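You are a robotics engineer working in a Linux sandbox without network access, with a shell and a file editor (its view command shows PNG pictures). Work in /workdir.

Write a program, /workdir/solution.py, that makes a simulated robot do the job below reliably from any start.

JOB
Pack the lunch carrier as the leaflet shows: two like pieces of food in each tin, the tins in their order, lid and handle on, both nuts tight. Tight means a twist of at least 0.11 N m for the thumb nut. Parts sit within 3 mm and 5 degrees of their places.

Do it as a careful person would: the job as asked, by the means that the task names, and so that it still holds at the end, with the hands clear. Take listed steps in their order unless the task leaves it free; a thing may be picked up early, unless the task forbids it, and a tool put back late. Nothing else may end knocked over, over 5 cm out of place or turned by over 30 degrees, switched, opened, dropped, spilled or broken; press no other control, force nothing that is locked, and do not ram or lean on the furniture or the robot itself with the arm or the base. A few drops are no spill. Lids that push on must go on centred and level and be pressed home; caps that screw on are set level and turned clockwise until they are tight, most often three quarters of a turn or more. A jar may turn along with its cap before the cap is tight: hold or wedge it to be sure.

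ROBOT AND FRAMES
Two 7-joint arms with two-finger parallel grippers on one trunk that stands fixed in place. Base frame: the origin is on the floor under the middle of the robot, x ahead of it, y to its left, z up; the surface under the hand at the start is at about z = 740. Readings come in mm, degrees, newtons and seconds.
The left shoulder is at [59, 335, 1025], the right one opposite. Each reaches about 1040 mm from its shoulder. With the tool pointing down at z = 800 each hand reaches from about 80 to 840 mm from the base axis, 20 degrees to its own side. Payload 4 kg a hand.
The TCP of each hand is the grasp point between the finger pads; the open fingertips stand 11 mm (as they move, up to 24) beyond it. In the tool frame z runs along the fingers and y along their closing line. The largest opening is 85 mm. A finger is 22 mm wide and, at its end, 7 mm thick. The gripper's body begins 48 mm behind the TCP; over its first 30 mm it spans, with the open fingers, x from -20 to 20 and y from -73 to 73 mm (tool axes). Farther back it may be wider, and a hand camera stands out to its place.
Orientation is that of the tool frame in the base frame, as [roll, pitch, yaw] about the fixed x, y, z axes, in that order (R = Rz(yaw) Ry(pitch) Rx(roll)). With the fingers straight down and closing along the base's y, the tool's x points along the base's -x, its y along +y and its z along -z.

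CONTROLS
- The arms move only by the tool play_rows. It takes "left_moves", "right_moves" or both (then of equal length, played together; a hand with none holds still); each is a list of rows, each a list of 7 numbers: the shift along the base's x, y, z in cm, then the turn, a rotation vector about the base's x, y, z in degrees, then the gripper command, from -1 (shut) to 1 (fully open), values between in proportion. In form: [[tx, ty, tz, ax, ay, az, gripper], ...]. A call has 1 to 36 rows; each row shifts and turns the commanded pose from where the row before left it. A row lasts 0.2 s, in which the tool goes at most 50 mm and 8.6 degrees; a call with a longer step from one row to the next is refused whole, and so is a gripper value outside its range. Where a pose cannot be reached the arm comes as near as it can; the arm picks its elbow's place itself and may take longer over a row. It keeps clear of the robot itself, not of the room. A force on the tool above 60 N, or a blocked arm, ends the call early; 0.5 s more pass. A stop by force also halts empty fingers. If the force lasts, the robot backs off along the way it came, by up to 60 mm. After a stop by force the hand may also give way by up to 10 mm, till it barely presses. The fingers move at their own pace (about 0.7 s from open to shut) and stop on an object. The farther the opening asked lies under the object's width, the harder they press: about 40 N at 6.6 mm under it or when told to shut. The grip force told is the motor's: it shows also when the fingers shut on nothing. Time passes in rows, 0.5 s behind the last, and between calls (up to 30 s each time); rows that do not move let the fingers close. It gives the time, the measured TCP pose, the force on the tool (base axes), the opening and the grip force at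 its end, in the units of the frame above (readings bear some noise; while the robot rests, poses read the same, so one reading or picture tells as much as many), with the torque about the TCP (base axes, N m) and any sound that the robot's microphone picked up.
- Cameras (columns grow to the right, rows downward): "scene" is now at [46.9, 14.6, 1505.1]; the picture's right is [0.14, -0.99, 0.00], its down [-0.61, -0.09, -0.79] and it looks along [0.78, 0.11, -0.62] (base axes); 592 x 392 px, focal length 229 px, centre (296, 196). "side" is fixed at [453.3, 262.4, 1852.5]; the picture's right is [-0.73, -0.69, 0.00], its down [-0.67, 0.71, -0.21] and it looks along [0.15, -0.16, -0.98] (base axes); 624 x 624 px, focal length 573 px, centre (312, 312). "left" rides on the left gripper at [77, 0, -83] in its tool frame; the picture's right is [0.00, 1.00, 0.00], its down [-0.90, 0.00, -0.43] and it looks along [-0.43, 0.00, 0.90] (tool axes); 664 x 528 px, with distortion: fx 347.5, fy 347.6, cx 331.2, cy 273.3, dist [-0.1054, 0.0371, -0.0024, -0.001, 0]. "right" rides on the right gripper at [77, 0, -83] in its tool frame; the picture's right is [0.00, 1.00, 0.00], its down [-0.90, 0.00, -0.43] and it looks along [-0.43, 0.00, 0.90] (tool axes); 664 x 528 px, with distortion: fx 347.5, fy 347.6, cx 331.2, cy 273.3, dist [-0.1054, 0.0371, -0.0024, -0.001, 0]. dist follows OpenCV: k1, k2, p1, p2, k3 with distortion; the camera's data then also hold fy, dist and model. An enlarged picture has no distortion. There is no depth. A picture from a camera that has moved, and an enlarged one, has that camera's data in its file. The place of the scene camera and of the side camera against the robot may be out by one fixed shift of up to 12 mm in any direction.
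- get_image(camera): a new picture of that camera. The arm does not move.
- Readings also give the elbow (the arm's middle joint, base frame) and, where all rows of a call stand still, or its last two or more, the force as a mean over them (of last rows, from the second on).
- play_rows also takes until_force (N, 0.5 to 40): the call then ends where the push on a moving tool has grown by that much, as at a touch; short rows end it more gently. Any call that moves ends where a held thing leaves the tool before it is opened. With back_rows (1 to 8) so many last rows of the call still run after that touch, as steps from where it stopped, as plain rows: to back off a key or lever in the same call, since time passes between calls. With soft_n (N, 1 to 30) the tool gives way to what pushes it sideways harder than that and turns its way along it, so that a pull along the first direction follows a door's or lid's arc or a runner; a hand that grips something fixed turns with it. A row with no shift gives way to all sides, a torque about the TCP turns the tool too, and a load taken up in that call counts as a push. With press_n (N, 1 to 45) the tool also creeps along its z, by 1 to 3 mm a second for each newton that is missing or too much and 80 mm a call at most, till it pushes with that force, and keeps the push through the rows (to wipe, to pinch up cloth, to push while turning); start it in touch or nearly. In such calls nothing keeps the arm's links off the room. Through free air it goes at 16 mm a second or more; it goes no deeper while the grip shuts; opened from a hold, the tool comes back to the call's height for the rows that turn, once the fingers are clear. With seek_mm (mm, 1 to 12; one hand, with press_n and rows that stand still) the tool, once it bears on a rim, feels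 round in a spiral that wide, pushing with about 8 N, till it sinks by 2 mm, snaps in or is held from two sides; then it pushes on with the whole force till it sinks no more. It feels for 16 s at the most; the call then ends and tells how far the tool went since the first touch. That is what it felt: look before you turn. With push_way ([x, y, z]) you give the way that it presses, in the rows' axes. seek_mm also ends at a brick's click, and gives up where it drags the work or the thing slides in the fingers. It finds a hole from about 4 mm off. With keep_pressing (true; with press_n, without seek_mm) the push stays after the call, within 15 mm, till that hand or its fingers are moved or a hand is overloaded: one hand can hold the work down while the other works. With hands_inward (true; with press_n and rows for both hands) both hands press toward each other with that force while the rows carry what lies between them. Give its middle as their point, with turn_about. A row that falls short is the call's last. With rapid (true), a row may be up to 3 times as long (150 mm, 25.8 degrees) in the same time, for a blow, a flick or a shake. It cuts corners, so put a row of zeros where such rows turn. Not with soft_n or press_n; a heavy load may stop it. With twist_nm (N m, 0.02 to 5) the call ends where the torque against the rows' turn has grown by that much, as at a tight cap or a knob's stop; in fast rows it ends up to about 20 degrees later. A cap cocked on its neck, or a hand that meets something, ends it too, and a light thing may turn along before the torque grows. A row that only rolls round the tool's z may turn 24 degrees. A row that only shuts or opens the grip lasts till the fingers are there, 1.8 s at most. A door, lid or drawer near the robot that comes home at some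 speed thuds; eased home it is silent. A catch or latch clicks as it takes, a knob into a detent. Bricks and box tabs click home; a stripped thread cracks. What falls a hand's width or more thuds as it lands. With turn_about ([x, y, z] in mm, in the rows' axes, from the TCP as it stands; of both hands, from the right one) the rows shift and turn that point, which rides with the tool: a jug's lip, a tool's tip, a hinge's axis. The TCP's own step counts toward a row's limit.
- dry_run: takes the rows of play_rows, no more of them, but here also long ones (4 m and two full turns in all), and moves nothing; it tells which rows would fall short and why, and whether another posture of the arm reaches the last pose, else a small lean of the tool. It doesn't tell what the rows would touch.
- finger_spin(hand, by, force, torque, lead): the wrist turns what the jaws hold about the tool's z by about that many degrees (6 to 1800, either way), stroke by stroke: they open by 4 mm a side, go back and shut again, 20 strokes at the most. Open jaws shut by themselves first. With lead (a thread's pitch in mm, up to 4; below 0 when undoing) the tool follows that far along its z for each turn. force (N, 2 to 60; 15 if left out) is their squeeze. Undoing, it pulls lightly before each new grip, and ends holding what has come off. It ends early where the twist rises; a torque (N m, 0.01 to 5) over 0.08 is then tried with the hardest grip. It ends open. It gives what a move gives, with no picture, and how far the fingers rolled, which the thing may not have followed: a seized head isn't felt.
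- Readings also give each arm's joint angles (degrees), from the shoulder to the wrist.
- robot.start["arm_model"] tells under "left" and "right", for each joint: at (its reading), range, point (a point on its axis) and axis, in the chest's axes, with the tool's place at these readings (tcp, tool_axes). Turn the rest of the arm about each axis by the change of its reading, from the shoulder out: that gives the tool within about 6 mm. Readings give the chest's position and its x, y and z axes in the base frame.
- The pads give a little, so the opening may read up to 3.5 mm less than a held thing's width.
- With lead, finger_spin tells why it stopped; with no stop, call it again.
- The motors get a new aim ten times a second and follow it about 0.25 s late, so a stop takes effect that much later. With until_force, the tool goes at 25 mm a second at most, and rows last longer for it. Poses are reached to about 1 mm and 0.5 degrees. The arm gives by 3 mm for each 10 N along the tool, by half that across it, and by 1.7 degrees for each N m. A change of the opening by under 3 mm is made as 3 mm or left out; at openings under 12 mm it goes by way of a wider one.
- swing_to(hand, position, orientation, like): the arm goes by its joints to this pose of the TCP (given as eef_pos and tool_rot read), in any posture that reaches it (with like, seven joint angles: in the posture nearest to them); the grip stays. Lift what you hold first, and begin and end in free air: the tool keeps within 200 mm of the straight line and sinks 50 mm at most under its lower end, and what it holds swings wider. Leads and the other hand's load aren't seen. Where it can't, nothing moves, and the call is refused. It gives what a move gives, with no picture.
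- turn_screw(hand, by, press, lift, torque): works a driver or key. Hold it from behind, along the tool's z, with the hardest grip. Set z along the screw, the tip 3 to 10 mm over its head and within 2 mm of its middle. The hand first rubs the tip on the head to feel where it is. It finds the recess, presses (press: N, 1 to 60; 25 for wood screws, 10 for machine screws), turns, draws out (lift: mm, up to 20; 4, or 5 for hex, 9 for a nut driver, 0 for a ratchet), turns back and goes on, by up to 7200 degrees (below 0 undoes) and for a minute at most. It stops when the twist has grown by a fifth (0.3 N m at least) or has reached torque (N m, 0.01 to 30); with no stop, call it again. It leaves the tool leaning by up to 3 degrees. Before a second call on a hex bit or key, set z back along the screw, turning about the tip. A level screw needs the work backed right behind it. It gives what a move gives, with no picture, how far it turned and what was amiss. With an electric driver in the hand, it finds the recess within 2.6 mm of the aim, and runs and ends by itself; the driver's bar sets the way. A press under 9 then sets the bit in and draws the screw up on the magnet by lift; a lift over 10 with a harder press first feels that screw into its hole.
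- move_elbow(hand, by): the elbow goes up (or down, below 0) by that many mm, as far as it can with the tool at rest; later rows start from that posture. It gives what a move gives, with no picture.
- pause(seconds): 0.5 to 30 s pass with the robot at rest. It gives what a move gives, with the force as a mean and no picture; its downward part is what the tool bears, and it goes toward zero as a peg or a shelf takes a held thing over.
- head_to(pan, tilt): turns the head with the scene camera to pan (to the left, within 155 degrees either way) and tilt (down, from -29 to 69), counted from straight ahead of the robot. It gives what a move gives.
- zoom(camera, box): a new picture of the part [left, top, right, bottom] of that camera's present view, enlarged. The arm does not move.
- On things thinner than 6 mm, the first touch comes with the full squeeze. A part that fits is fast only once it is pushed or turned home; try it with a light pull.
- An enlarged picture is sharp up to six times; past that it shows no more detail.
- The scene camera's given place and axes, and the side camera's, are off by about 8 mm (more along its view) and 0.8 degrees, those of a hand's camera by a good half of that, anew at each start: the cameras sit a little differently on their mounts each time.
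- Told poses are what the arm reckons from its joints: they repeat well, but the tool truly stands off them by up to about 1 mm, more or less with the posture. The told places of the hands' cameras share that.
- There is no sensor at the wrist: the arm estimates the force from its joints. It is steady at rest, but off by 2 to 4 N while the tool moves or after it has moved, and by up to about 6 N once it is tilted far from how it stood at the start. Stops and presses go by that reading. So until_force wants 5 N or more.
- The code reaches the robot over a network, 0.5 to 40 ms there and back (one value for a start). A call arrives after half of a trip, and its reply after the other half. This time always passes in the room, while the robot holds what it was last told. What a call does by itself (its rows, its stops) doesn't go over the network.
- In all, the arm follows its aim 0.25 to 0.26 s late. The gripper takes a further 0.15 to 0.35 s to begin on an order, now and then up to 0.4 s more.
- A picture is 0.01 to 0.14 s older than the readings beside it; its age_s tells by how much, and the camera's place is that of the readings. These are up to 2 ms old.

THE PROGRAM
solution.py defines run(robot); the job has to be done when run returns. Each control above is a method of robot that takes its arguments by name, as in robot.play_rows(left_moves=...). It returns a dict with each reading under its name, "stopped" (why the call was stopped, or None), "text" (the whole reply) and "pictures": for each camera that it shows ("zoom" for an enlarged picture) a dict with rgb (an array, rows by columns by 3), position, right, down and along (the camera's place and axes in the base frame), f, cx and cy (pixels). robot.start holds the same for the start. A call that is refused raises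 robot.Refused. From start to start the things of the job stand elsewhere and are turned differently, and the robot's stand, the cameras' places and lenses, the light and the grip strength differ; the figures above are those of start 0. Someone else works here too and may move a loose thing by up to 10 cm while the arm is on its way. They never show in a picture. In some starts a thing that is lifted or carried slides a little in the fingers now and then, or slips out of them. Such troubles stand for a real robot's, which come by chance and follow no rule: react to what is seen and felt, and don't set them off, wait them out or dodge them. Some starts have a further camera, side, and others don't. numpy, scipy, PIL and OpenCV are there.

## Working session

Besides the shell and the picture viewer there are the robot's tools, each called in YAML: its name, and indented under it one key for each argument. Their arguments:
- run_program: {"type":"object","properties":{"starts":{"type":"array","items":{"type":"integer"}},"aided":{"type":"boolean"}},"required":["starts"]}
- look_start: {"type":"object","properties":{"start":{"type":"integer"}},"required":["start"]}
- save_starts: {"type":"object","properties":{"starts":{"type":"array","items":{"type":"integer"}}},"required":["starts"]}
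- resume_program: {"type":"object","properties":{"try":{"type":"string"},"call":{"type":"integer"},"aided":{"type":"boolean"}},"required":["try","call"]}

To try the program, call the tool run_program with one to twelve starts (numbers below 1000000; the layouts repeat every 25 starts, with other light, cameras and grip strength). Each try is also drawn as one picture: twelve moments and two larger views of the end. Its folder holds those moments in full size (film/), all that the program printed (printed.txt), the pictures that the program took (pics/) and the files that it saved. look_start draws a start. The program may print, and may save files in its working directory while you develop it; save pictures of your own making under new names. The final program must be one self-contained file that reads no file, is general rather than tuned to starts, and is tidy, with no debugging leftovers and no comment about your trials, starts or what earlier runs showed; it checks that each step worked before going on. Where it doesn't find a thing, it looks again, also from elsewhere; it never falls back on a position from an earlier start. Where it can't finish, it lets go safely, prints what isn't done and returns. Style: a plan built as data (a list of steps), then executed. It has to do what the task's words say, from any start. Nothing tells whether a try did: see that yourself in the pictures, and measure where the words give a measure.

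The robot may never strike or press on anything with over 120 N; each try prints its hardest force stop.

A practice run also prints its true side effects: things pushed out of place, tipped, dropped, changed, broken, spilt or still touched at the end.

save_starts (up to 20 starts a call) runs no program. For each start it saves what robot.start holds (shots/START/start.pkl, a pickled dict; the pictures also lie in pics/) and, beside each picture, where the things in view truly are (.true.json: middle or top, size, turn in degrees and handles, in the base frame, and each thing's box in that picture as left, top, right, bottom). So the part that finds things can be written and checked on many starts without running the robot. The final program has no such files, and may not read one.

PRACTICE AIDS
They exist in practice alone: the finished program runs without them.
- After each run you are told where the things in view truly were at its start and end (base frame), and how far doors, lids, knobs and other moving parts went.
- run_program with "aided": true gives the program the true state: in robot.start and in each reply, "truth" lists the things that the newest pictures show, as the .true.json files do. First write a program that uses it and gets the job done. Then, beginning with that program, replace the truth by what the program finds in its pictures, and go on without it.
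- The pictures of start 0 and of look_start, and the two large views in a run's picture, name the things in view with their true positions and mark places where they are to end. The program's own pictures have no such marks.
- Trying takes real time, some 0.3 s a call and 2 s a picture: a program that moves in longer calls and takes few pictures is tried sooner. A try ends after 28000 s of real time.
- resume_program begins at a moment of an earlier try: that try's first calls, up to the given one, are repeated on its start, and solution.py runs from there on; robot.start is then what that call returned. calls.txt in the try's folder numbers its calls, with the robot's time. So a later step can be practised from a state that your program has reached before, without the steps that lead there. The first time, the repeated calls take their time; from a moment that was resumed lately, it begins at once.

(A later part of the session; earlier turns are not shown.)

```bash
cd /workdir; wc -l src/*; cat build.sh; cat src/p0* src/p1* src/p2*
```

```text
   29 src/dev_rec.py
   10 src/dev_survey.py
   30 src/dev_trace.py
   23 src/p0_head.py
   79 src/p1_poses.py
  170 src/p2_shapes.py
  187 src/p3_vision.py
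  206 src/p4_arm.py
  337 src/p5_parts.py
  180 src/p6_plan.py
  553 src/p7_job.py
 1804 total
#!/bin/bash
# build.sh [final | N]: N = number of plan steps to run, with tracing
cd /workdir
python3 - "$1" <<'PY'
import sys,glob
parts=[open(f).read().strip('\n') for f in sorted(glob.glob('src/p[0-9]_*.py'))]
s='\n\n\n'.join(parts)+'\n'
if sys.argv[1]!='final': s+=open('src/dev_rec.py').read()+f'_LAST={sys.argv[1] or 99}\n'+open('src/dev_trace.py').read()
open('solution.py','w').write(s)
PY
python3 -m py_compile solution.py; rm -rf __pycache__
"""Packs the three-tier lunch carrier as its leaflet shows.

The hand cameras are calibrated against the robot's own fingers and every part is found by
fitting a model of its edges to their pictures. The job is a list of steps (`PLAN`); each step
looks before it acts, checks its result and is tried again if that is not right.
Lengths are in mm, angles in degrees and forces in N. A pose is a 4 x 4 matrix.
"""
from contextlib import suppress
from dataclasses import dataclass
from itertools import product
from typing import Callable

import cv2
import numpy as np
from numpy.linalg import inv, norm
from scipy.spatial import Delaunay, cKDTree
from scipy.spatial.transform import Rotation


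class Trouble(Exception):
    """A step did not go as it should."""


# ---------------------------------------------------------------------------------- poses

def pose(position=(0, 0, 0), turn=(0, 0, 0)):
    """The pose, or array of poses, with this position and rotation vector."""
    position, turn = np.broadcast_arrays(np.asarray(position, float), np.asarray(turn, float))
    rotations = Rotation.from_rotvec(np.radians(turn).reshape(-1, 3)).as_matrix()
    result = np.zeros(position.shape[:-1] + (4, 4))
    result[..., :3, :3] = rotations.reshape(position.shape[:-1] + (3, 3))
    result[..., :3, 3] = position
    result[..., 3, 3] = 1
    return result


def spin(angles):
    """Turns about z."""
    return pose(turn=np.multiply.outer(angles, [0, 0, 1]))


def grid(x=0, y=0, z=0, roll=0, pitch=0, yaw=0):
    """One pose for each combination of these shifts and turns."""
    steps = np.stack(np.meshgrid(x, y, z, roll, pitch, yaw), -1).reshape(-1, 6)
    return pose(steps[:, :3], steps[:, 3:])


def place_of(frame):
    return frame[..., :3, 3]


def turn_of(frame):
    return Rotation.from_matrix(frame[..., :3, :3]).as_rotvec(degrees=True)


def bearing(vector):
    return np.degrees(np.arctan2(vector[..., 1], vector[..., 0]))


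def yaw_of(frame):
    return bearing(frame[..., :3, 0])


def tilt_of(frame):
    return np.degrees(np.arccos(np.minimum(np.abs(frame[..., 2, 2]), 1)))


def wrap(angle, period=360):
    return (angle + period / 2) % period - period / 2


def apart(one, other):
    """The distance between two poses in the ground plan."""
    return norm((place_of(one) - place_of(other))[..., :2], axis=-1)


def carried(frame, points):
    """Points given in a frame, or in each of many frames, as seen from outside it."""
    return points @ frame[..., :3, :3].swapaxes(-1, -2) + frame[..., None, :3, 3]


def raised(frame, height):
    return pose((0, 0, height)) @ frame


def turned(frame, turn, about=None):
    """The pose after a turn in base axes about a point, by default its own origin."""
    about = place_of(frame) if about is None else about
    return pose(about, turn) @ pose(-about) @ frame


def levelled(frame, height=None):
    """The pose set upright, and at this height if one is given."""
    x, y, z = place_of(frame)
    return pose((x, y, z if height is None else height), (0, 0, yaw_of(frame)))


def pointing(position, yaw, tilt=0):
    """A tool pose: fingers down, then tilted about their closing line toward the camera."""
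    return pose(position) @ spin(yaw) @ pose(turn=(0, 180 + tilt, 0))


# ---------------------------------------------------------------------------------- shapes
# A shape lists the edges that show from `eye`, in the part's own frame (origin under its
# middle, x through the rods). A row is: point, tangent, outward normal and shade, which is
# 1 where it is brighter outward, -1 where it is darker and 0 where it may be either.

TABLE = 740
ROD_X, ROD_TOP = 75, 146.5
FRAME_TOP = 7
TIN_RADIUS, TIN_HEIGHT, TIN_FLOOR = 60.1, 40, 4
EAR_UNDERSIDE, EAR_TOP = 28, 32
LID_SPIGOT, LID_FACE = 6, 10
HANDLE_FOOT, BAR_HEIGHT = 4, 52
NUT_RADIUS, NUT_HEIGHT = 12.4, 16
PLATTER_FLOOR, PLATTER_RIM = 4, 12
SIDES = (1, -1)


def arc(centre, radius, count, shade=0, middle=0, sweep=360):
    angles = np.radians(middle + sweep * ((np.arange(count) + 0.5) / count - 0.5))
    outward = np.c_[np.cos(angles), np.sin(angles), np.zeros(count)]
    return np.c_[centre + radius * outward, np.cross((0, 0, 1), outward), outward,
                 np.full(count, shade)]


def segment(start, end, outward, count, shade=0):
    along = np.subtract(end, start)
    points = start + np.outer((np.arange(count) + 0.5) / count, along)
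    return np.c_[points, np.tile([*along / norm(along), *outward, shade], (count, 1))]


def flanks(eye, start, end, radii, count, shade=0):
    """The two sides of a round bar."""
    axis = np.subtract(end, start) / norm(np.subtract(end, start))
    across = np.cross(axis, eye - start)
    across /= norm(across)
    return np.vstack([segment(start + side * radii[0] * across, end + side * radii[1] * across,
                              side * across, count, shade) for side in SIDES])


def contour(eye, profile, count):
    """The outline of a convex turned body with this (radius, height) profile."""
    radii, heights = np.transpose(profile)
    sight = eye - (0, 0, heights.mean())
    across = np.cross(sight, (0.01, 0.02, 1))
    up = np.cross(across, sight)
    ring = arc((0, 0, 0), 1, count)
    outward = np.outer(ring[:, 0], across / norm(across)) + np.outer(ring[:, 1], up / norm(up))
    flat = norm(outward[:, :2], axis=1, keepdims=True)
    widest = np.argmax(flat * radii + outward[:, 2:] * heights, axis=1)
    points = np.c_[outward[:, :2] / flat * radii[widest, None], heights[widest]]
    return np.c_[points, np.cross(sight / norm(sight), outward), outward, np.zeros(count)]


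def near_side(edges, eye):
    return edges[np.sum(edges[:, 6:9] * (eye - edges[:, :3]), axis=1) > 0]


def far_side(edges, eye):
    return edges[np.sum(edges[:, 6:9] * (eye - edges[:, :3]), axis=1) <= 0]


def unhidden(edges, eye, solids):
    """The edges that no upright cylinder (x, y, radius, bottom, top) hides from above."""
    for x, y, radius, bottom, top in solids:
        points, sight = edges[:, :3], eye - edges[:, :3]
        nearest = np.sum(((x, y) - points[:, :2]) * sight[:, :2], axis=1)
        nearest /= np.sum(sight[:, :2] ** 2, axis=1) + 1e-9
        low, high = ((level - points[:, 2]) / sight[:, 2] for level in (bottom, top))
        share = np.clip(nearest, np.maximum(low, 0), high)[:, None]
        miss = norm(points[:, :2] + share * sight[:, :2] - (x, y), axis=1)
        edges = edges[(miss > radius + 1) | (high <= 0)]
    return edges


def lifted(shape, eye, height):
    edges = shape(eye - (0, 0, height))
    edges[:, 2] += height
    return edges


def pads_shape(_eye):
    """The grey strips of the open and the shut pads and the open ones' faces, in the tool frame."""
    edges = []
    for side, (face, tip) in product(SIDES, ((42.45, 10.4), (-1.5, 23.5))):
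        inner, outer, root, half = face + 2.2, face + 7.3, tip - 36.3, 10.4
        near, far = side * (inner + 0.8), side * (outer - 0.8)
        edges += [
            segment((half, side * inner, root + 1), (half, side * inner, tip - 6),
                    (0, -side, 0), 20, -1),
            segment((half, side * outer, root + 1), (half, side * outer, tip - 14),
                    (0, side, 0), 16, -1),
            segment((half, near, root), (half, far, root), (0, 0, -1), 8, -1),
            segment((half, near, tip - 1.95), (half, far, tip - 1.95), (0, 0, 1), 8)]
        if face > 0:
            edges += [
                segment((-half, side * face, root + 2), (-half, side * face, tip - 6),
                        (-1, 0, 0), 20, 1),
                segment((-6, side * face, tip), (6, side * face, tip), (0, 0, 1), 10, 1)]
    return np.vstack(edges)


def ears_shape(eye):
    ears = [arc((side * ROD_X, 0, EAR_TOP), *ring) for side in SIDES
            for ring in ((9.55, 18, 0, 90 - 90 * side, 220), (4.1, 12))]
    return unhidden(np.vstack(ears), eye, [(0, 0, TIN_RADIUS, 0, TIN_HEIGHT)])


def tin_shape(eye):
    top, under_rim = (0, 0, TIN_HEIGHT), (0, 0, TIN_HEIGHT - 2)
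    return np.vstack([
        far_side(arc(top, TIN_RADIUS, 80, 1), eye),
        near_side(arc(top, 57.1, 80, -1), eye), far_side(arc(under_rim, 57.1, 80, -1), eye),
        *[segment((-48, 1.5 * side, 33), (48, 1.5 * side, 33), (0, side, 0), 16, -1)
          for side in SIDES],
        ears_shape(eye)])


def rod_shape(eye, side, bottom):
    """A rod from this height up."""
    x = side * ROD_X
    count = int(np.clip((ROD_TOP - bottom) / 3, 8, 20))
    return np.vstack([flanks(eye, (x, 0, bottom), (x, 0, ROD_TOP - 1.5), (2.9, 2.9), count),
                      far_side(arc((x, 0, ROD_TOP), 2.1, 10), eye)])


def frame_shape(eye):
    disc = arc((0, 0, FRAME_TOP - 0.7), 62.5, 90)
    edges = [disc[np.abs(disc[:, 1]) > 12]]
    for side in SIDES:
        edges += [segment((84 * side, -8, 5), (84 * side, 8, 5), (side, 0, 0), 6),
                  rod_shape(eye, side, 25)]
        edges += [segment((65 * side, 10.6 * edge, 5), (82 * side, 10.6 * edge, 5),
                          (0, edge, 0), 6) for edge in SIDES]
    return np.vstack(edges)


def lid_shape(eye):
    rim = unhidden(arc((0, 0, LID_FACE - 0.8), 60, 90), eye, [(0, 0, 11, LID_FACE, 29)])
    return np.vstack([rim, far_side(arc((0, 0, 27.7), 11.1, 24, 1), eye)])


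HANDLE_GRIP = [(x, 0, 11, 42 if abs(x) < 30 else HANDLE_FOOT, 62) for x in range(-30, 31, 10)]


def handle_shape(eye):
    feet, upper = [], []
    for side in SIDES:
        ring = (side * ROD_X, 0, HANDLE_FOOT)
        feet += [arc(ring, 12.55, 24, 0, 90 - 90 * side, 210), arc(ring, 4.05, 12)]
        upper += [flanks(eye, (0, 0, BAR_HEIGHT), (24 * side, 0, BAR_HEIGHT), (9.35, 7.95), 6)]
        for edge in SIDES:
            feet.append(segment((40 * side, 14.85 * edge, HANDLE_FOOT),
                                (65 * side, 14.85 * edge, HANDLE_FOOT), (0, edge, 0), 10))
            x = side * (35.35 + 1.2 * edge)
            upper.append(segment((x, -10, 61.8), (x, 10, 61.8), (side * edge, 0, 0), 7))
            if side * eye[0] > 50:
                upper.append(segment((36.5 * side, 10.7 * edge, 12),
                                     (36.5 * side, 10.7 * edge, 58), (0, edge, 0), 8))
    return np.vstack([unhidden(np.vstack(feet), eye, HANDLE_GRIP), *upper])


def nut_shape(eye):
    top = (0, 0, NUT_HEIGHT)
    return np.vstack([arc(top, NUT_RADIUS, 48), arc(top, 3.25, 16, 1)])


def food_shape(profile):
    return lambda eye: contour(eye, profile, 60)
```

```bash
cd /workdir; cat src/p3*
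```

```text
# ---------------------------------------------------------------------------------- vision

COARSE, FINE = (3, 2, 1.2, 0.8, 0.8), (2, 1.2, 0.8, 0.8)  # a fit's reach, round by round

# Colour axes in which the table's grain is faint and any change of hue is strong.
COLOUR_AXES = np.array([[0.47, 0.32, 0.19], [-0.70, 0.10, 1.32], [-0.62, 1.26, -0.62]], np.float32)


def sample(image, pixels):
    pixels = pixels.astype(np.float32)
    return cv2.remap(image, pixels[..., 0], pixels[..., 1], cv2.INTER_LINEAR,
                     borderMode=cv2.BORDER_REPLICATE)


def edge_field(image, blur):
    """For each pixel a vector at twice the angle of its edge, of length 1 at a clear edge."""
    smooth = cv2.GaussianBlur(image, (0, 0), blur)
    dx, dy = (cv2.Sobel(smooth, cv2.CV_32F, *order, scale=blur / 8) for order in ((1, 0), (0, 1)))
    xx, yy, xy = (np.einsum("ijk,ijk->ij", a, b) for a, b in ((dx, dx), (dy, dy), (dx, dy)))
    return np.dstack([xx - yy, 2 * xy]) / (xx + yy + 16)[..., None]


def doubled(normals):
    x, y = normals[..., 0], normals[..., 1]
    return np.stack([x * x - y * y, 2 * x * y], -1)


class View:
    """A picture, the poses of its camera and tool, and which of its pixels are not covered."""

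    def __init__(self, picture, camera, tool):
        self.picture, self.camera, self.tool = picture, camera, tool
        self.rgb = picture["rgb"]
        self.image = cv2.GaussianBlur(cv2.transform(np.float32(self.rgb), COLOUR_AXES), (0, 0), 0.8)
        self.clear = np.zeros(self.rgb.shape[:2], np.uint8)
        self.clear[4:-4, 4:-4] = 1
        self.fields = {}

    def project(self, points):
        local = (points - place_of(self.camera)) @ self.camera[:3, :3]
        depth = np.maximum(local[..., 2], 1)
        x, y = (np.clip(local[..., axis] / depth, -1.6, 1.6) for axis in (0, 1))
        k1, k2, p1, p2, k3 = self.picture["dist"]
        rr = x * x + y * y
        gain = 1 + rr * (k1 + rr * (k2 + rr * k3))
        u = x * gain + 2 * p1 * x * y + p2 * (rr + 2 * x * x)
        v = y * gain + p1 * (rr + 2 * y * y) + 2 * p2 * x * y
        return np.stack([self.picture["cx"] - 0.5 + self.picture["f"] * u,
                         self.picture["cy"] - 0.5 + self.picture["fy"] * v], -1)

    def shows(self, pixels):
        index = np.clip(np.rint(pixels).astype(int), 0, np.array(self.clear.shape[::-1]) - 1)
        return self.clear[index[..., 1], index[..., 0]] > 0

    def cover(self, hulls):
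        """Leaves out what lies behind these convex bodies, each given by its corners."""
        for corners in hulls:
            outline = cv2.convexHull(np.int32(np.rint(self.project(corners))))
            cv2.fillConvexPoly(self.clear, outline, 0)
            cv2.polylines(self.clear, [outline], True, 0, 5)
        return self

    def eye(self, frame):
        return place_of(inv(frame) @ self.camera)

    def scale(self, frame):
        """Pixels for each mm near this frame."""
        return self.picture["f"] / max(norm(self.eye(frame)) * 0.9, 60)

    def colours(self, points):
        pixels = self.project(points)
        return sample(self.rgb, pixels[None])[0][self.shows(pixels)].astype(float)

    def trace(self, frames, edges):
        """Where the edges fall in the picture, and their normals there."""
        pixels = self.project(carried(frames, edges[:, :3]))
        along = self.project(carried(frames, edges[:, :3] + 0.1 * edges[:, 3:6])) - pixels
        return pixels, along[..., ::-1] * (1, -1) / (norm(along, axis=-1, keepdims=True) + 1e-9)

    def support(self, frames, edges, slack):
        """For each frame: the evidence for the edges within `slack` mm, and how many show."""
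        blur = float(np.clip(round(0.7 * slack * self.scale(frames[0])), 1, 5))
        if blur not in self.fields:
            self.fields[blur] = edge_field(self.image, blur)
        pixels, normals = self.trace(frames, edges)
        shown = self.shows(pixels)
        evidence = np.sum(sample(self.fields[blur], pixels) * doubled(normals), axis=-1)
        return np.sum(evidence * shown, axis=-1), np.sum(shown, axis=-1)

    def match(self, frame, edges, reach):
        """How far each edge must move to meet one in the picture, and how the pose moves it."""
        pixels, normals = self.trace(frame, edges)
        outward = self.project(carried(frame, edges[:, :3] + 0.1 * edges[:, 6:9])) - pixels
        normals *= np.where(np.sum(outward * normals, axis=1) < 0, -1, 1)[:, None]
        steps = np.arange(-reach - 1, reach + 1.01, 0.5)
        line = pixels[:, None] + steps[:, None] * normals[:, None]
        sideways = (normals[:, ::-1] * (1, -1))[:, None]
        profile = sum(sample(self.image, line + k * sideways) for k in (-1, 0, 1)) / 3
        slope, steps = profile[:, 2:] - profile[:, :-2], steps[2:-2]
        strength = norm(slope, axis=2)
        before, here, after = strength[:, :-2], strength[:, 1:-1], strength[:, 2:]
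        peak = (here >= before) & (here >= after) & (slope[:, 1:-1, 0] * edges[:, 9:] >= 0)
        merit = peak * np.minimum(here, 20 if reach < 6 else 60) * np.exp(-(steps / reach) ** 2)
        best = np.arange(len(edges)), np.argmax(merit, axis=1)
        bend = np.minimum(before[best] - 2 * here[best] + after[best], -1e-6)
        offsets = steps[best[1]] + 0.25 * (before[best] - after[best]) / bend
        nudges = pose(0.01 * np.eye(6)[:, :3], 0.01 * np.eye(6)[:, 3:])
        moved = self.project(carried(frame @ nudges, edges[:, :3])) - pixels
        found = self.shows(pixels) & (merit[best] > 0) & (here[best] > 2.5)
        return offsets[found], np.sum(moved * normals, axis=-1).T[found] / 0.01


def agreement(shape, views, frames, slack=0.5):
    """For each pose, the share of the shape's edges that the pictures bear out."""
    evidence = shown = 0
    for view in views:
        more, count = view.support(frames, shape(view.eye(frames[len(frames) // 2])), slack)
        evidence, shown = evidence + more, shown + count
    return evidence / np.maximum(shown, max(20, 0.7 * np.max(shown)))


def best_of(shape, views, frames, slack):
    return frames[np.argmax(agreement(shape, views, frames, slack))]


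def fit(shape, views, guess, spread, reaches=COARSE):
    """The pose near `guess` that lays the shape on the pictures' edges, and its agreement.

    `spread` is how far the guess may be out, along and about its own three axes.
    """
    frame, stiffness = guess, np.diag(1 / np.square(spread))
    for reach in reaches:
        pixels = [max(2, reach * view.scale(frame)) for view in views]
        matches = [view.match(frame, shape(view.eye(frame)), span)
                   for view, span in zip(views, pixels)]
        offsets, slopes = (np.concatenate(part) for part in zip(*matches))
        drift = inv(guess) @ frame
        drift = np.r_[place_of(drift), turn_of(drift)]
        step = np.zeros(6)
        for tolerance in max(pixels) / np.array([1, 2, 3, 4, 4]):
            weights = 0.25 / (1 + ((offsets - slopes @ step) / tolerance) ** 2)
            step = np.linalg.solve(slopes.T * weights @ slopes + stiffness,
                                   slopes.T * weights @ offsets - stiffness @ drift)
        frame = frame @ pose(step[:3], step[3:])
    return frame, agreement(shape, views, frame[None])[0]


def settle(shape, views, guess, spread):
    """Like `fit`, but from the best of many poses over the spread's x, y and yaw."""
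    x, y, yaw = (step * np.arange(-int(spread[axis]), int(spread[axis]) + 1)
                 for axis, step in ((0, 1.5), (1, 1.5), (5, 1.5)))
    start = best_of(shape, views, guess @ grid(x, y, yaw=yaw), 0.7)
    return fit(shape, views, start, spread, FINE)


def ground_plan(region, height, cell):
    """Points on a level grid over the region (x from, x to, y from, y to)."""
    x, y = np.meshgrid(np.arange(*region[:2], cell), np.arange(*region[2:], cell))
    return np.dstack([x, y, np.full(x.shape, height)])


def find_rings(views, region, height, radius, count, cell=1.5):
    """The middles of the most likely level circles of this radius at this height."""
    points = ground_plan(np.add(region, np.multiply(radius, (-1, 1, -1, 1))), height, cell)
    evidence = seen = 0
    for view in views:
        pixels = view.project(points)
        shown = view.shows(pixels)
        evidence = evidence + edge_field(sample(view.image, pixels), 0.8) * shown[..., None]
        seen = seen + shown
    evidence = np.float32(evidence / np.maximum(seen, 1)[..., None])
    half = int(radius / cell) + 3
    spokes = np.dstack(np.meshgrid(*[cell * np.arange(-half, half + 1)] * 2))
    distance = norm(spokes, axis=2, keepdims=True) + 1e-9
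    template = np.exp(-((distance - radius) / cell) ** 2) * doubled(spokes / distance)
    votes = sum(cv2.filter2D(evidence[..., k], -1, np.float32(template[..., k]),
                             borderType=cv2.BORDER_CONSTANT) for k in (0, 1))
    peaks = (votes >= cv2.dilate(votes, np.ones((15, 15), np.uint8))) & (votes > 0)
    return points[peaks][np.argsort(-votes[peaks])[:count]]


def colour_at(views, frame, points):
    """The middling colour of these points of a part; black if none of them shows."""
    colours = np.vstack([view.colours(carried(frame, points)) for view in views])
    return np.median(colours, axis=0) + 1 if len(colours) else np.ones(3)
```

```bash
cd /workdir; cat src/p4* 
```

```text
# ---------------------------------------------------------------------------------- arms

SHOULDERS = {"left": np.array([60, 330, 1025]), "right": np.array([60, -330, 1025])}
WRIST_TO_TCP, ARM_REACH = 309.5, 720
TWIST_SPAN = 143
EASY_POSTURE = [0, 25, 0, 85, 0, 70, 0]
FULL_OPENING = 85
STILL = np.zeros(6)
TRAVEL_HEIGHT = TABLE + 260
NOMINAL_MOUNT = pose((77, 0, -82)) @ pose(turn=(0, -25.5, 0)) @ spin(90)


def gripper_boxes(gap):
    """The hand as boxes (low corner, high corner) in the tool frame; the fingers come first."""
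    face, tip = gap / 2, 24.3 - 13.3 * (gap / FULL_OPENING) ** 2.3
    finger = np.array([[(-11, face, tip - 38), (11, face + 7.5, tip)],
                       [(-8, face + 7, tip - 32), (8, face + 14, tip - 7)],
                       [(-13, face, tip - 60), (13, face + 21, tip - 32)],
                       [(-19.5, face + 8, -55), (19.5, face + 32.5, tip - 42)]])
    body = [[(-20, -max(face + 31, 58), -80), (20, max(face + 31, 58), -48)],
            [(-42, -42, -330), (42, 42, -78)],
            [(55, -22, -110), (100, 22, -66)],
            [(-62, -45, -170), (80, 45, -98)]]
    return np.vstack([finger, np.sort(finger * (1, -1, 1), axis=1), body])


def box_corners(box):
    return np.stack(np.meshgrid(*box.T), -1).reshape(-1, 3)


def clearance(tools, gap, obstacles):
    """For each tool pose, the least distance from the hand to the balls (x, y, z, radius)."""
    points = carried(inv(tools), obstacles[:, :3])
    least = np.full(len(tools), np.inf)
    for low, high in gripper_boxes(gap):
        outside = np.maximum(np.maximum(low - points, points - high), 0)
        least = np.minimum(least, np.min(norm(outside, axis=-1) - obstacles[:, 3], axis=-1))
    return least


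def lean_and_yaw(tool):
    """A tool's orientation as a yaw about the vertical, followed by a lean away from it."""
    axis = np.cross((0, 0, -1), tool[..., :3, 2])
    lean = axis / (norm(axis, axis=-1, keepdims=True) + 1e-12) * tilt_of(tool)[..., None]
    return lean, bearing(-(pose(turn=-lean) @ tool)[..., :3, 0])


class Link:
    """The robot and its newest readings."""

    def __init__(self, robot):
        self.robot, self.readings = robot, robot.start

    def call(self, control, **arguments):
        try:
            reply = getattr(self.robot, control)(**arguments)
        except self.robot.Refused as refusal:
            raise Trouble(f"{control} was refused: {refusal}") from refusal
        if "left_eef_pos" in reply:
            self.readings = reply
        return reply


class Arm:
    """One arm with its gripper and camera."""

    def __init__(self, link, side):
        self.link, self.side = link, side
        self.shoulder = SHOULDERS[side]
        self.mount = NOMINAL_MOUNT
        self.opening = FULL_OPENING
        self.is_parked = False
        self.load = None    # the thing that it holds
        self.grip = None    # the tool's pose in that thing's frame, as last measured
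        self.anchor = None  # the same, as it was taken or after it last slid

    def reading(self, name):
        return self.link.readings[f"{self.side}_{name}"]

    @property
    def tool(self):
        turn = Rotation.from_euler("xyz", self.reading("tool_rot"), degrees=True)
        return pose(self.reading("eef_pos"), turn.as_rotvec(degrees=True))

    @property
    def gap(self):
        return self.reading("finger_gap")

    def is_at(self, tool):
        miss = inv(self.tool) @ tool
        return norm(place_of(miss)) < 5 and norm(turn_of(miss)) < 3

    def to_wrist(self, tools):
        return place_of(tools) - WRIST_TO_TCP * tools[..., :3, 2] - self.shoulder

    def overreach(self, tools):
        return norm(self.to_wrist(tools), axis=-1) - ARM_REACH

    def twist(self, tools):
        """The hand's yaw against the arm's own direction; the last joint bounds it."""
        return (lean_and_yaw(tools)[1] - bearing(self.to_wrist(tools))) % 360

    def within_reach(self, tools):
        """The poses, drawn in toward the shoulder at the same height if they lie too far out."""
        wrist = self.to_wrist(tools)
        share = np.sqrt(ARM_REACH ** 2 - wrist[..., 2] ** 2) / norm(wrist[..., :2], axis=-1)
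        return pose(np.minimum(share - 1, 0)[..., None] * wrist * (1, 1, 0)) @ tools

    def play(self, rows, **options):
        """Plays rows of (shift, turn) and tells why they were cut short, if they were."""
        grip = 2 * self.opening / FULL_OPENING - 1
        rows = [[*(float(mm) / 10 for mm in row[:3]), *map(float, row[3:]), grip] for row in rows]
        for first in range(0, len(rows), 36):
            reply = self.link.call("play_rows", **{f"{self.side}_moves": rows[first:first + 36]},
                                   **options)
            if reply["stopped"]:
                return reply["stopped"]
        return None

    def rows(self, targets, step, turn):
        """Rows along straight lines, turning the way round that the last joint allows."""
        rows = []
        for start, end in zip((self.tool, *targets), targets):
            (lean, yaw), (end_lean, end_yaw) = lean_and_yaw(start), lean_and_yaw(end)
            swing = end_yaw - yaw
            swing += 360 * round((self.twist(end) - self.twist(start) - swing) / 360)
            shift = place_of(end) - place_of(start)
            count = int(max(norm(shift) / step, np.hypot(swing, norm(end_lean - lean)) / turn)) + 1
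            share = np.linspace(0, 1, count + 1)
            path = pose(turn=lean + np.outer(share, end_lean - lean)) @ spin(yaw + swing * share)
            rows += [[*shift / count, *change] for change in turn_of(path[1:] @ inv(path[:-1]))]
        return rows

    def move(self, *targets, step=45, turn=7.5):
        """Goes through free air from pose to pose."""
        for poses in (targets, targets[-1:]):
            stopped = self.play([*self.rows(poses, step, turn), STILL])
            if stopped:
                raise Trouble(f"the {self.side} arm {stopped}")
            if self.is_at(targets[-1]):
                return
        raise Trouble(f"the {self.side} arm fell short")

    def ladder(self, tool, height):
        """Poses from this one up to a height, as straight as the arm's reach allows."""
        top = max(height - tool[2, 3], 0)
        rises = [rise for rise in (45, 120) if rise < top - 20] + [top]
        return [self.within_reach(raised(tool, rise)) for rise in rises]

    def rise(self):
        if self.tool[2, 3] < TRAVEL_HEIGHT - 5:
            self.move(*self.ladder(self.tool, TRAVEL_HEIGHT))

    def travel(self, target, height=TRAVEL_HEIGHT):
        """Goes up, across at this height and down to a pose."""
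        up, down = self.ladder(self.tool, height), self.ladder(target, height)[::-1]
        self.move(*up, up[-1], down[0], *down, target)

    def feel(self, *targets, force, step=4):
        """Goes slowly from pose to pose and tells whether it met something on the way."""
        return bool(self.play(self.rows(targets, step, 2), until_force=force))

    def set_jaws(self, opening):
        self.opening = opening
        self.play([STILL, STILL])

    def squeeze(self, opening):
        """Shuts the fingers to this opening and lets them settle; returns their mean force."""
        self.set_jaws(opening)
        forces = []
        for _ in range(3):
            self.play([STILL])
            forces.append(self.reading("finger_force"))
        return np.mean(forces)

    def swing(self, target):
        """Goes to a pose by the joints, into the arm's easiest posture."""
        angles = Rotation.from_matrix(target[:3, :3]).as_euler("xyz", degrees=True)
        self.link.call("swing_to", hand=self.side, position=place_of(target).tolist(),
                       orientation=angles.tolist(), like=EASY_POSTURE)

    def snap(self):
        """A picture with its tool pose; the picture's axes tell that more finely."""
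        picture = self.link.call("get_image", camera=self.side)["pictures"][self.side]
        axes = np.transpose([picture["right"], picture["down"], picture["along"]])
        turn = Rotation.from_matrix(axes @ NOMINAL_MOUNT[:3, :3].T).as_rotvec(degrees=True)
        return picture, pose(self.reading("eef_pos"), turn), self.gap

    def view(self, snapshot=None):
        picture, tool, gap = snapshot or self.snap()
        fingers = [carried(tool, box_corners(box)) for box in gripper_boxes(gap)[:-3]]
        return View(picture, tool @ self.mount, tool).cover(fingers)

    def calibrate(self, snapshots):
        """Finds how the camera sits on the hand from pictures of the open and shut fingers."""
        middle = [box_corners(np.array([(-25, -22, -45), (25, 22, 40)]))]
        outside = [middle[0] + (0, 46 * side, 0) for side in SIDES]
        views = [View(picture, NOMINAL_MOUNT, None).cover(middle if gap > 40 else outside)
                 for picture, _, gap in snapshots]
        frame = best_of(pads_shape, views, grid(*[np.arange(-9, 9.1, 1.5)] * 3), 1.2)
        frame, quality = fit(pads_shape, views, frame, (9, 9, 9, 1, 1, 1), (1.5, 1, 0.7, 0.5, 0.5))
        if quality < 0.4:
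            raise Trouble(f"the {self.side} camera does not show its fingers clearly")
        self.mount = inv(frame) @ NOMINAL_MOUNT
```

```bash
cd /workdir; cat src/p5* 
```

```text
# ---------------------------------------------------------------------------------- parts

FIXED = 1e-3
SURE = 0.55
WORKSPACE = (400, 1000, -470, 800)


@dataclass(frozen=True, eq=False)
class Kind:
    """How a sort of part looks and how it is taken."""
    name: str
    shape: Callable
    solids: list                  # upright cylinders: x, y, radius, bottom, top
    ring: tuple                   # a circle to find it by: radius, height, distance from the middle
    probe: np.ndarray = None      # points whose colour tells it from other things
    looks_right: Callable = None  # of that colour's red, green and blue
    is_round: bool = False
    grips: np.ndarray = None      # tool poses in the part's frame
    play: tuple = None            # how far it may lie off that grip, along and about its axes
    opening: float = 0            # of the jaws on the way in
    squeeze: float = 0            # the opening asked for to hold it
    width: float = 0              # the opening that is read when it is held
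    release: float = 0            # the opening that lets it go

    @property
    def symmetries(self):
        return spin(np.arange(0, 360, 15 if self.is_round else 180))

    @property
    def height(self):
        return max(top for *_, top in self.solids)

    @property
    def radius(self):
        return max(np.hypot(x, y) + radius for x, y, radius, *_ in self.solids)

    @property
    def standing(self):
        """How far a pose of it on a floor may be out; a small thing does not show its height."""
        return 5, 5, 1 if self.height > 28 else FIXED, FIXED, FIXED, FIXED if self.is_round else 5

    def slips(self, tool, grip):
        """The poses in which it may lie if it has slid or swung between the pads."""
        x, _, z, _, pitch, _ = self.play
        along = np.arange(-4, 5) * x
        swings = grid(z=np.arange(-4, 8) * z, pitch=np.arange(-6, 7) * pitch)
        swings = (pose((0, 0, 12)) @ swings @ pose((0, 0, -12)))[:, None]
        if self is TIN:  # sliding along its round wall turns it
            return (tool @ swings @ inv(grip) @ spin(along)).reshape(-1, 4, 4)
        return (tool @ grid(along) @ swings @ inv(grip)).reshape(-1, 4, 4)


def grips_at(point, depth, tilts, yaws=(0,), rolls=(0,), rise=0):
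    """Tool poses with this point `depth` beyond the TCP; `rise` is mm for each degree of tilt."""
    return np.array([raised(pointing(point, yaw, tilt), rise * abs(tilt))
                     @ pose(turn=(roll, 0, 0)) @ pose((0, 0, -depth))
                     for yaw, tilt, roll in product(yaws, tilts, rolls)])


def spot(height, radius):
    return arc((0, 0, height), radius, 16)[:, :3]


def food(name, profile, squeeze, width, greenness):
    """A kind of food; `greenness` is its range on a scale from brown over pale to leaf green."""
    def looks_right(red, green, blue):
        return greenness[0] < green / red - red / 900 < greenness[1] and blue < 0.97 * green

    return Kind(name, food_shape(profile), [(0, 0, 21.5, 0, 16), (0, 0, 14, 0, profile[-1][1])],
                (21, 9, 0), spot(16, 10), looks_right, is_round=True,
                grips=grips_at((0, 0, 3), 22, (0, 6, 12), rise=0.12),
                play=(FIXED, FIXED, 1, FIXED, FIXED, FIXED),
                opening=56, squeeze=squeeze, width=width, release=50)


TIN_EARS = [(x * side, 0, 10, EAR_UNDERSIDE, EAR_TOP) for x in (65, 75) for side in SIDES]
HANDLE_FEET = [(x * side, 0, 15, 0, HANDLE_FOOT) for x in (45, 60, 73) for side in SIDES]
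FRAME_RODS = [(ROD_X * side, 0, *size) for side in SIDES
              for size in ((14, 0, FRAME_TOP), (3, 0, ROD_TOP))]

FRAME = Kind("frame", frame_shape, [(0, 0, 63, 0, FRAME_TOP), *FRAME_RODS], (62.5, 6, 0),
             spot(FRAME_TOP, 40), lambda red, green, blue: blue > 0.55 * red)
TIN = Kind("tin", tin_shape, [(0, 0, TIN_RADIUS, 0, TIN_HEIGHT), *TIN_EARS], (57.1, 39, 0),
           grips=np.vstack([grips_at((0, 58.6 * side, 26), 10, (0, 8, 16, 24, -8, -16), (0, 180))
                            for side in SIDES]),
           play=(2, 1, 2, 2, 3, 2), opening=30, squeeze=0, width=4.3, release=20)
LID = Kind("lid", lid_shape, [(0, 0, 60, 0, LID_FACE), (0, 0, 11.2, LID_FACE, 29)],
           (60, LID_FACE, 0), spot(29, 5), lambda red, green, blue: red < 150, is_round=True,
           grips=grips_at((0, 0, 21), 17, (0, 10, 20, 28, 35), rise=0.06),
           play=(2, 0.4, 2, 0.5, 3, FIXED), opening=50, squeeze=0, width=22.3, release=45)
HANDLE = Kind("handle", handle_shape, HANDLE_GRIP + HANDLE_FEET, (12.55, HANDLE_FOOT, ROD_X),
              grips=grips_at((0, 0, BAR_HEIGHT), 8, (0, 8, 16, 24, -8, -16), (0,),
                             (0, 8, 16, 24, -8, -16, -24)),
              play=(3, 1, 2, 2, 3, 1.5), opening=50, squeeze=0, width=18.7, release=45)
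NUT = Kind("nut", nut_shape, [(0, 0, 12.5, 0, NUT_HEIGHT)], (NUT_RADIUS, NUT_HEIGHT, 0),
           spot(NUT_HEIGHT, 8), lambda red, green, blue: red > 80 and blue < green,
           is_round=True, grips=grips_at((0, 0, 10), 16.5, (22, 28, 35), rise=0.12),
           play=(1.5, 0.4, 1, FIXED, 1, FIXED), opening=42, squeeze=20, width=24, release=33)
VINE_LEAF = food("vine leaf", [(19, 2), (21.1, 8), (21.1, 13), (19.8, 16.5), (12, 21)],
                 squeeze=39.7, width=39.7, greenness=(0.79, 2))
KIBBEH = food("kibbeh", [(19, 1), (21.1, 6), (20.6, 12), (17, 19.5), (7, 26)],
              squeeze=38, width=40.8, greenness=(0, 0.53))
BISCUIT = food("biscuit", [(19, 1), (20.9, 4.5), (20.2, 11), (16, 18), (6, 22)],
               squeeze=39.6, width=42, greenness=(0.53, 0.79))
FOODS = (VINE_LEAF, KIBBEH, BISCUIT)
TIN_COLOURS = ("red", "yellow", "green")  # by the share of green in their enamel


def looks_like(kind, views, frame):
    return kind.probe is None or kind.looks_right(*colour_at(views, frame, kind.probe))


def locate(kind, views, region, height, count):
    """The agreement and pose of each thing of this kind that stands at this height."""
    radius, level, offset = kind.ring
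    sightings = []
    for middle in find_rings(views, region, height + level, radius, count):
        near = [view for view in views
                if view.shows(view.project(middle + spot(0, radius))).mean() > 0.3]
        if not near or any(apart(pose(middle), other) < offset + 5 for _, other in sightings):
            continue
        guess = pose(middle - (0, 0, level))
        if not kind.is_round:
            turns = guess @ spin(np.arange(0, 360 if offset else 180, 2)) @ pose((-offset, 0, 0))
            merits = [agreement(kind.shape, near, some, 1.5)
                      for some in np.split(turns, len(turns) // 15)]
            guess = turns[np.argmax(np.concatenate(merits))]
        frame, quality = fit(kind.shape, near, guess, kind.standing)
        if quality > SURE and looks_like(kind, near, frame):
            sightings.append((quality, frame))
    return sightings


def enamel_green(views, frame):
    """The share of green against red in a tin's outer wall."""
    colours = []
    for view in views:
        eye, wall = view.eye(frame), arc((0, 0, 22), 60, 60)
        sight = (eye - wall[:, :3]) / norm(eye - wall[:, :3], axis=1, keepdims=True)
        facing = np.sum(sight * wall[:, 6:9], axis=1) > 0.25
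        if facing.any():
            colours += list(view.colours(carried(frame, wall[facing, :3])))
    red, green, _ = np.median(colours, axis=0) + 1 if colours else (np.nan,) * 3
    return green / red


def platter_outline(views):
    """Points round the rim of the largest blue thing on the table, or None."""
    points = ground_plan(WORKSPACE, TABLE + PLATTER_RIM - 2, 3)
    votes = 0
    for view in views:
        pixels = view.project(points)
        red, _, blue = np.moveaxis(sample(view.rgb, pixels).astype(int), -1, 0)
        votes = votes + view.shows(pixels) * np.where(blue > 1.1 * red + 5, 1, -1)
    count, labels, sizes, _ = cv2.connectedComponentsWithStats(np.uint8(votes > 0))
    if count < 2:
        return None
    blue = points[labels == 1 + np.argmax(sizes[1:, cv2.CC_STAT_AREA])]
    corners = cv2.boxPoints(cv2.minAreaRect(np.float32(blue[:, :2])))
    rim = np.vstack([np.linspace(a, b, 30) for a, b in zip(corners, np.roll(corners, 1, 0))])
    return np.c_[rim, np.full(len(rim), TABLE + PLATTER_RIM)]


def is_within(outline, points):
    """Whether the points lie inside the outline's convex hull in the ground plan."""
    return Delaunay(outline[:, :2]).find_simplex(points[..., :2]) >= 0


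@dataclass(eq=False)
class Thing:
    name: str
    kind: Kind
    frame: np.ndarray = None
    is_lost: bool = False
    placings: int = 0  # how often it has been let go on the carrier
    wound: float = 0   # how far a nut has been turned on its rod

    def balls(self):
        """Its upper outlines and thin rods as balls (x, y, z, radius)."""
        balls = []
        for x, y, radius, bottom, top in self.kind.solids:
            if radius < 4:
                balls += [(x, y, z, radius) for z in np.arange(top - 2, bottom, -7)]
            else:
                outline = arc((x, y, top), radius, int(0.6 * radius) + 4)
                balls += [(*point, 0) for point in outline[:, :3]]
        balls = np.array(balls)
        return np.c_[carried(self.frame, balls[:, :3]), balls[:, 3]]

    def hulls(self):
        return [carried(self.frame, np.vstack([spot(z, radius * 1.03) + (x, y, 0) for z in levels]))
                for x, y, radius, *levels in self.kind.solids]

    def covers(self, frame):
        """Whether it stands where this pose is."""
        x, y, z = place_of(inv(self.frame) @ frame)
        return -30 < z < 3 and any(np.hypot(x - cx, y - cy) < radius
                                   for cx, cy, radius, *_ in self.kind.solids)


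class Bench:
    """What is known of the things on the table and of what is packed."""

    def __init__(self):
        self.carrier = Thing("frame", FRAME)
        self.parts = [*[Thing(f"{colour} tin", TIN) for colour in TIN_COLOURS],
                      *[Thing(kind.name, kind) for kind in (LID, HANDLE, NUT, NUT, *FOODS, *FOODS)]]
        self.seats = {}  # for each packed part, its pose on the carrier
        self.platter = None

    @property
    def loose(self):
        return [thing for thing in self.parts if thing not in self.seats]

    def packed(self, *kinds):
        return [thing for thing in self.seats if thing.kind in kinds]

    def others(self, but=()):
        return [thing for thing in (self.carrier, *self.parts)
                if thing not in but and thing.frame is not None and not thing.is_lost]

    def obstacles(self, but=()):
        return np.vstack([np.c_[self.platter, np.zeros(len(self.platter))],
                          *[thing.balls() for thing in self.others(but)]])

    def top(self):
        """The height of the carrier with all that is packed."""
        return max(thing.frame[2, 3] + thing.kind.height for thing in (self.carrier, *self.seats))

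    def is_on_table(self, points):
        """Whether the points lie among the things, which all stand on the table."""
        return is_within(self.obstacles(), points)

    def floor_under(self, frame):
        """The height at which a loose thing rests here."""
        tins = self.packed(TIN)
        if tins and not self.packed(LID) and apart(frame, tins[-1].frame) < TIN_RADIUS - 15:
            return tins[-1].frame[2, 3] + TIN_FLOOR
        return TABLE + PLATTER_FLOOR * is_within(self.platter, place_of(frame))

    def note(self, thing, frame):
        """Notes where a thing is; the carrier's ends keep their names and its contents follow."""
        if thing is self.carrier and thing.frame is not None:
            frame = frame @ spin(180 * (abs(wrap(yaw_of(frame) - yaw_of(thing.frame))) > 90))
            for part, seat in self.seats.items():
                part.frame = frame @ seat
        thing.frame, thing.is_lost = frame, False

    def search(self, things, views, region, count):
        """The poses of what looks like these like things and is not known as something else."""
        kind = self.carrier_kind() if things == [self.carrier] else things[0].kind
        known = [thing for thing in self.others(things) if kind.name != "carrier"
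                 or thing not in self.seats]
        floors = {TABLE}
        if kind in (NUT, *FOODS):
            floors |= {TABLE + PLATTER_FLOOR, self.floor_under(self.carrier.frame)}
        sightings = [(quality, frame) for floor in floors
                     for quality, frame in locate(kind, views, region, floor, count)
                     if (len(floors) == 1 or self.floor_under(frame) == floor)
                     and not any(thing.covers(frame) for thing in known)]
        return [frame for _, frame in sorted(sightings, key=lambda sighting: -sighting[0])]

    def take_stock(self, views):
        """Finds all that stands loose in pictures of the whole table; tells what it misses."""
        self.platter = platter_outline(views)
        if self.platter is None:
            return ["platter"]
        missing = []
        standing = self.loose + [self.carrier] * (not self.seats)
        for kind, count in ((FRAME, 5), (TIN, 6), (LID, 6), (HANDLE, 30), (NUT, 14),
                            *[(food, 12) for food in FOODS]):
            things = [thing for thing in standing if thing.kind is kind]
            frames = self.search(things, views, WORKSPACE, count)[:len(things)] if things else []
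            if kind is TIN:
                greens = [enamel_green(views, frame) for frame in frames]
                frames = [frames[k] for k in np.argsort(greens) if np.isfinite(greens[k])]
            if len(frames) == len(things):
                for thing, frame in zip(things, frames):
                    self.note(thing, frame)
            elif kind is FRAME:
                return [kind.name]
            else:
                missing.append(kind.name)
        return missing

    def confirm(self, thing, views):
        """Measures a thing where it should be; tells whether it is there."""
        kind = self.carrier_kind() if thing is self.carrier else thing.kind
        frame, quality = settle(kind.shape, views, thing.frame, kind.standing)
        if quality > SURE:
            self.note(thing, frame)
            return True
        return False

    def follow(self, thing, views, span=140):
        """Finds a thing where it should be or where it has been moved; tells whether it could."""
        if not thing.is_lost and self.confirm(thing, views):
            return True
        x, y, _ = place_of(thing.frame)
        region = np.clip((x - span, x + span), *WORKSPACE[:2]), np.clip((y - span, y + span), *WORKSPACE[2:])
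        frames = self.search([thing], views, np.concatenate(region), 12 + span // 30)
        if frames:
            self.note(thing, frames[0])
        return bool(frames)

    def carrier_kind(self):
        """How the carrier looks from above with what is packed so far."""
        layers = self.packed(TIN, LID)
        if not layers:
            return FRAME
        shown = layers[-1:] + self.packed(HANDLE)
        levels = [self.seats[thing][2, 3] for thing in shown]
        stack = [(0, 0, TIN_RADIUS, 0, levels[0] + shown[0].kind.ring[1])]
        tall = [(x, y, radius, self.seats[thing][2, 3] + bottom, self.seats[thing][2, 3] + top)
                for thing in self.packed(HANDLE) for x, y, radius, bottom, top in HANDLE_GRIP]
        nuts = [(*self.seats[nut][:2, 3], 12.5, stack[0][4], self.seats[nut][2, 3] + NUT_HEIGHT)
                for nut in self.packed(NUT)]

        def shape(eye):
            top, *handle = (lifted(thing.kind.shape, eye, z) for thing, z in zip(shown, levels))
            rods = self.rods_shape(eye)
            if shown[-1].kind is LID:
                rods = np.vstack([rods, lifted(ears_shape, eye, self.seats[layers[-2]][2, 3])])
            rods = unhidden(rods, eye, stack)
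            return unhidden(np.vstack([unhidden(np.vstack([top, rods]), eye, tall), *handle]),
                            eye, nuts)

        radius, level, _ = shown[0].kind.ring
        return Kind("carrier", shape, FRAME.solids, (radius, levels[0] + level, 0))

    def rods_shape(self, eye):
        """The rods above all that is threaded on them."""
        levels = [self.seats[thing][2, 3] + (EAR_TOP if thing.kind is TIN else HANDLE_FOOT)
                  for thing in self.packed(TIN, HANDLE)]
        return np.vstack([rod_shape(eye, side, max([60, *levels]) + 2) for side in SIDES])
```

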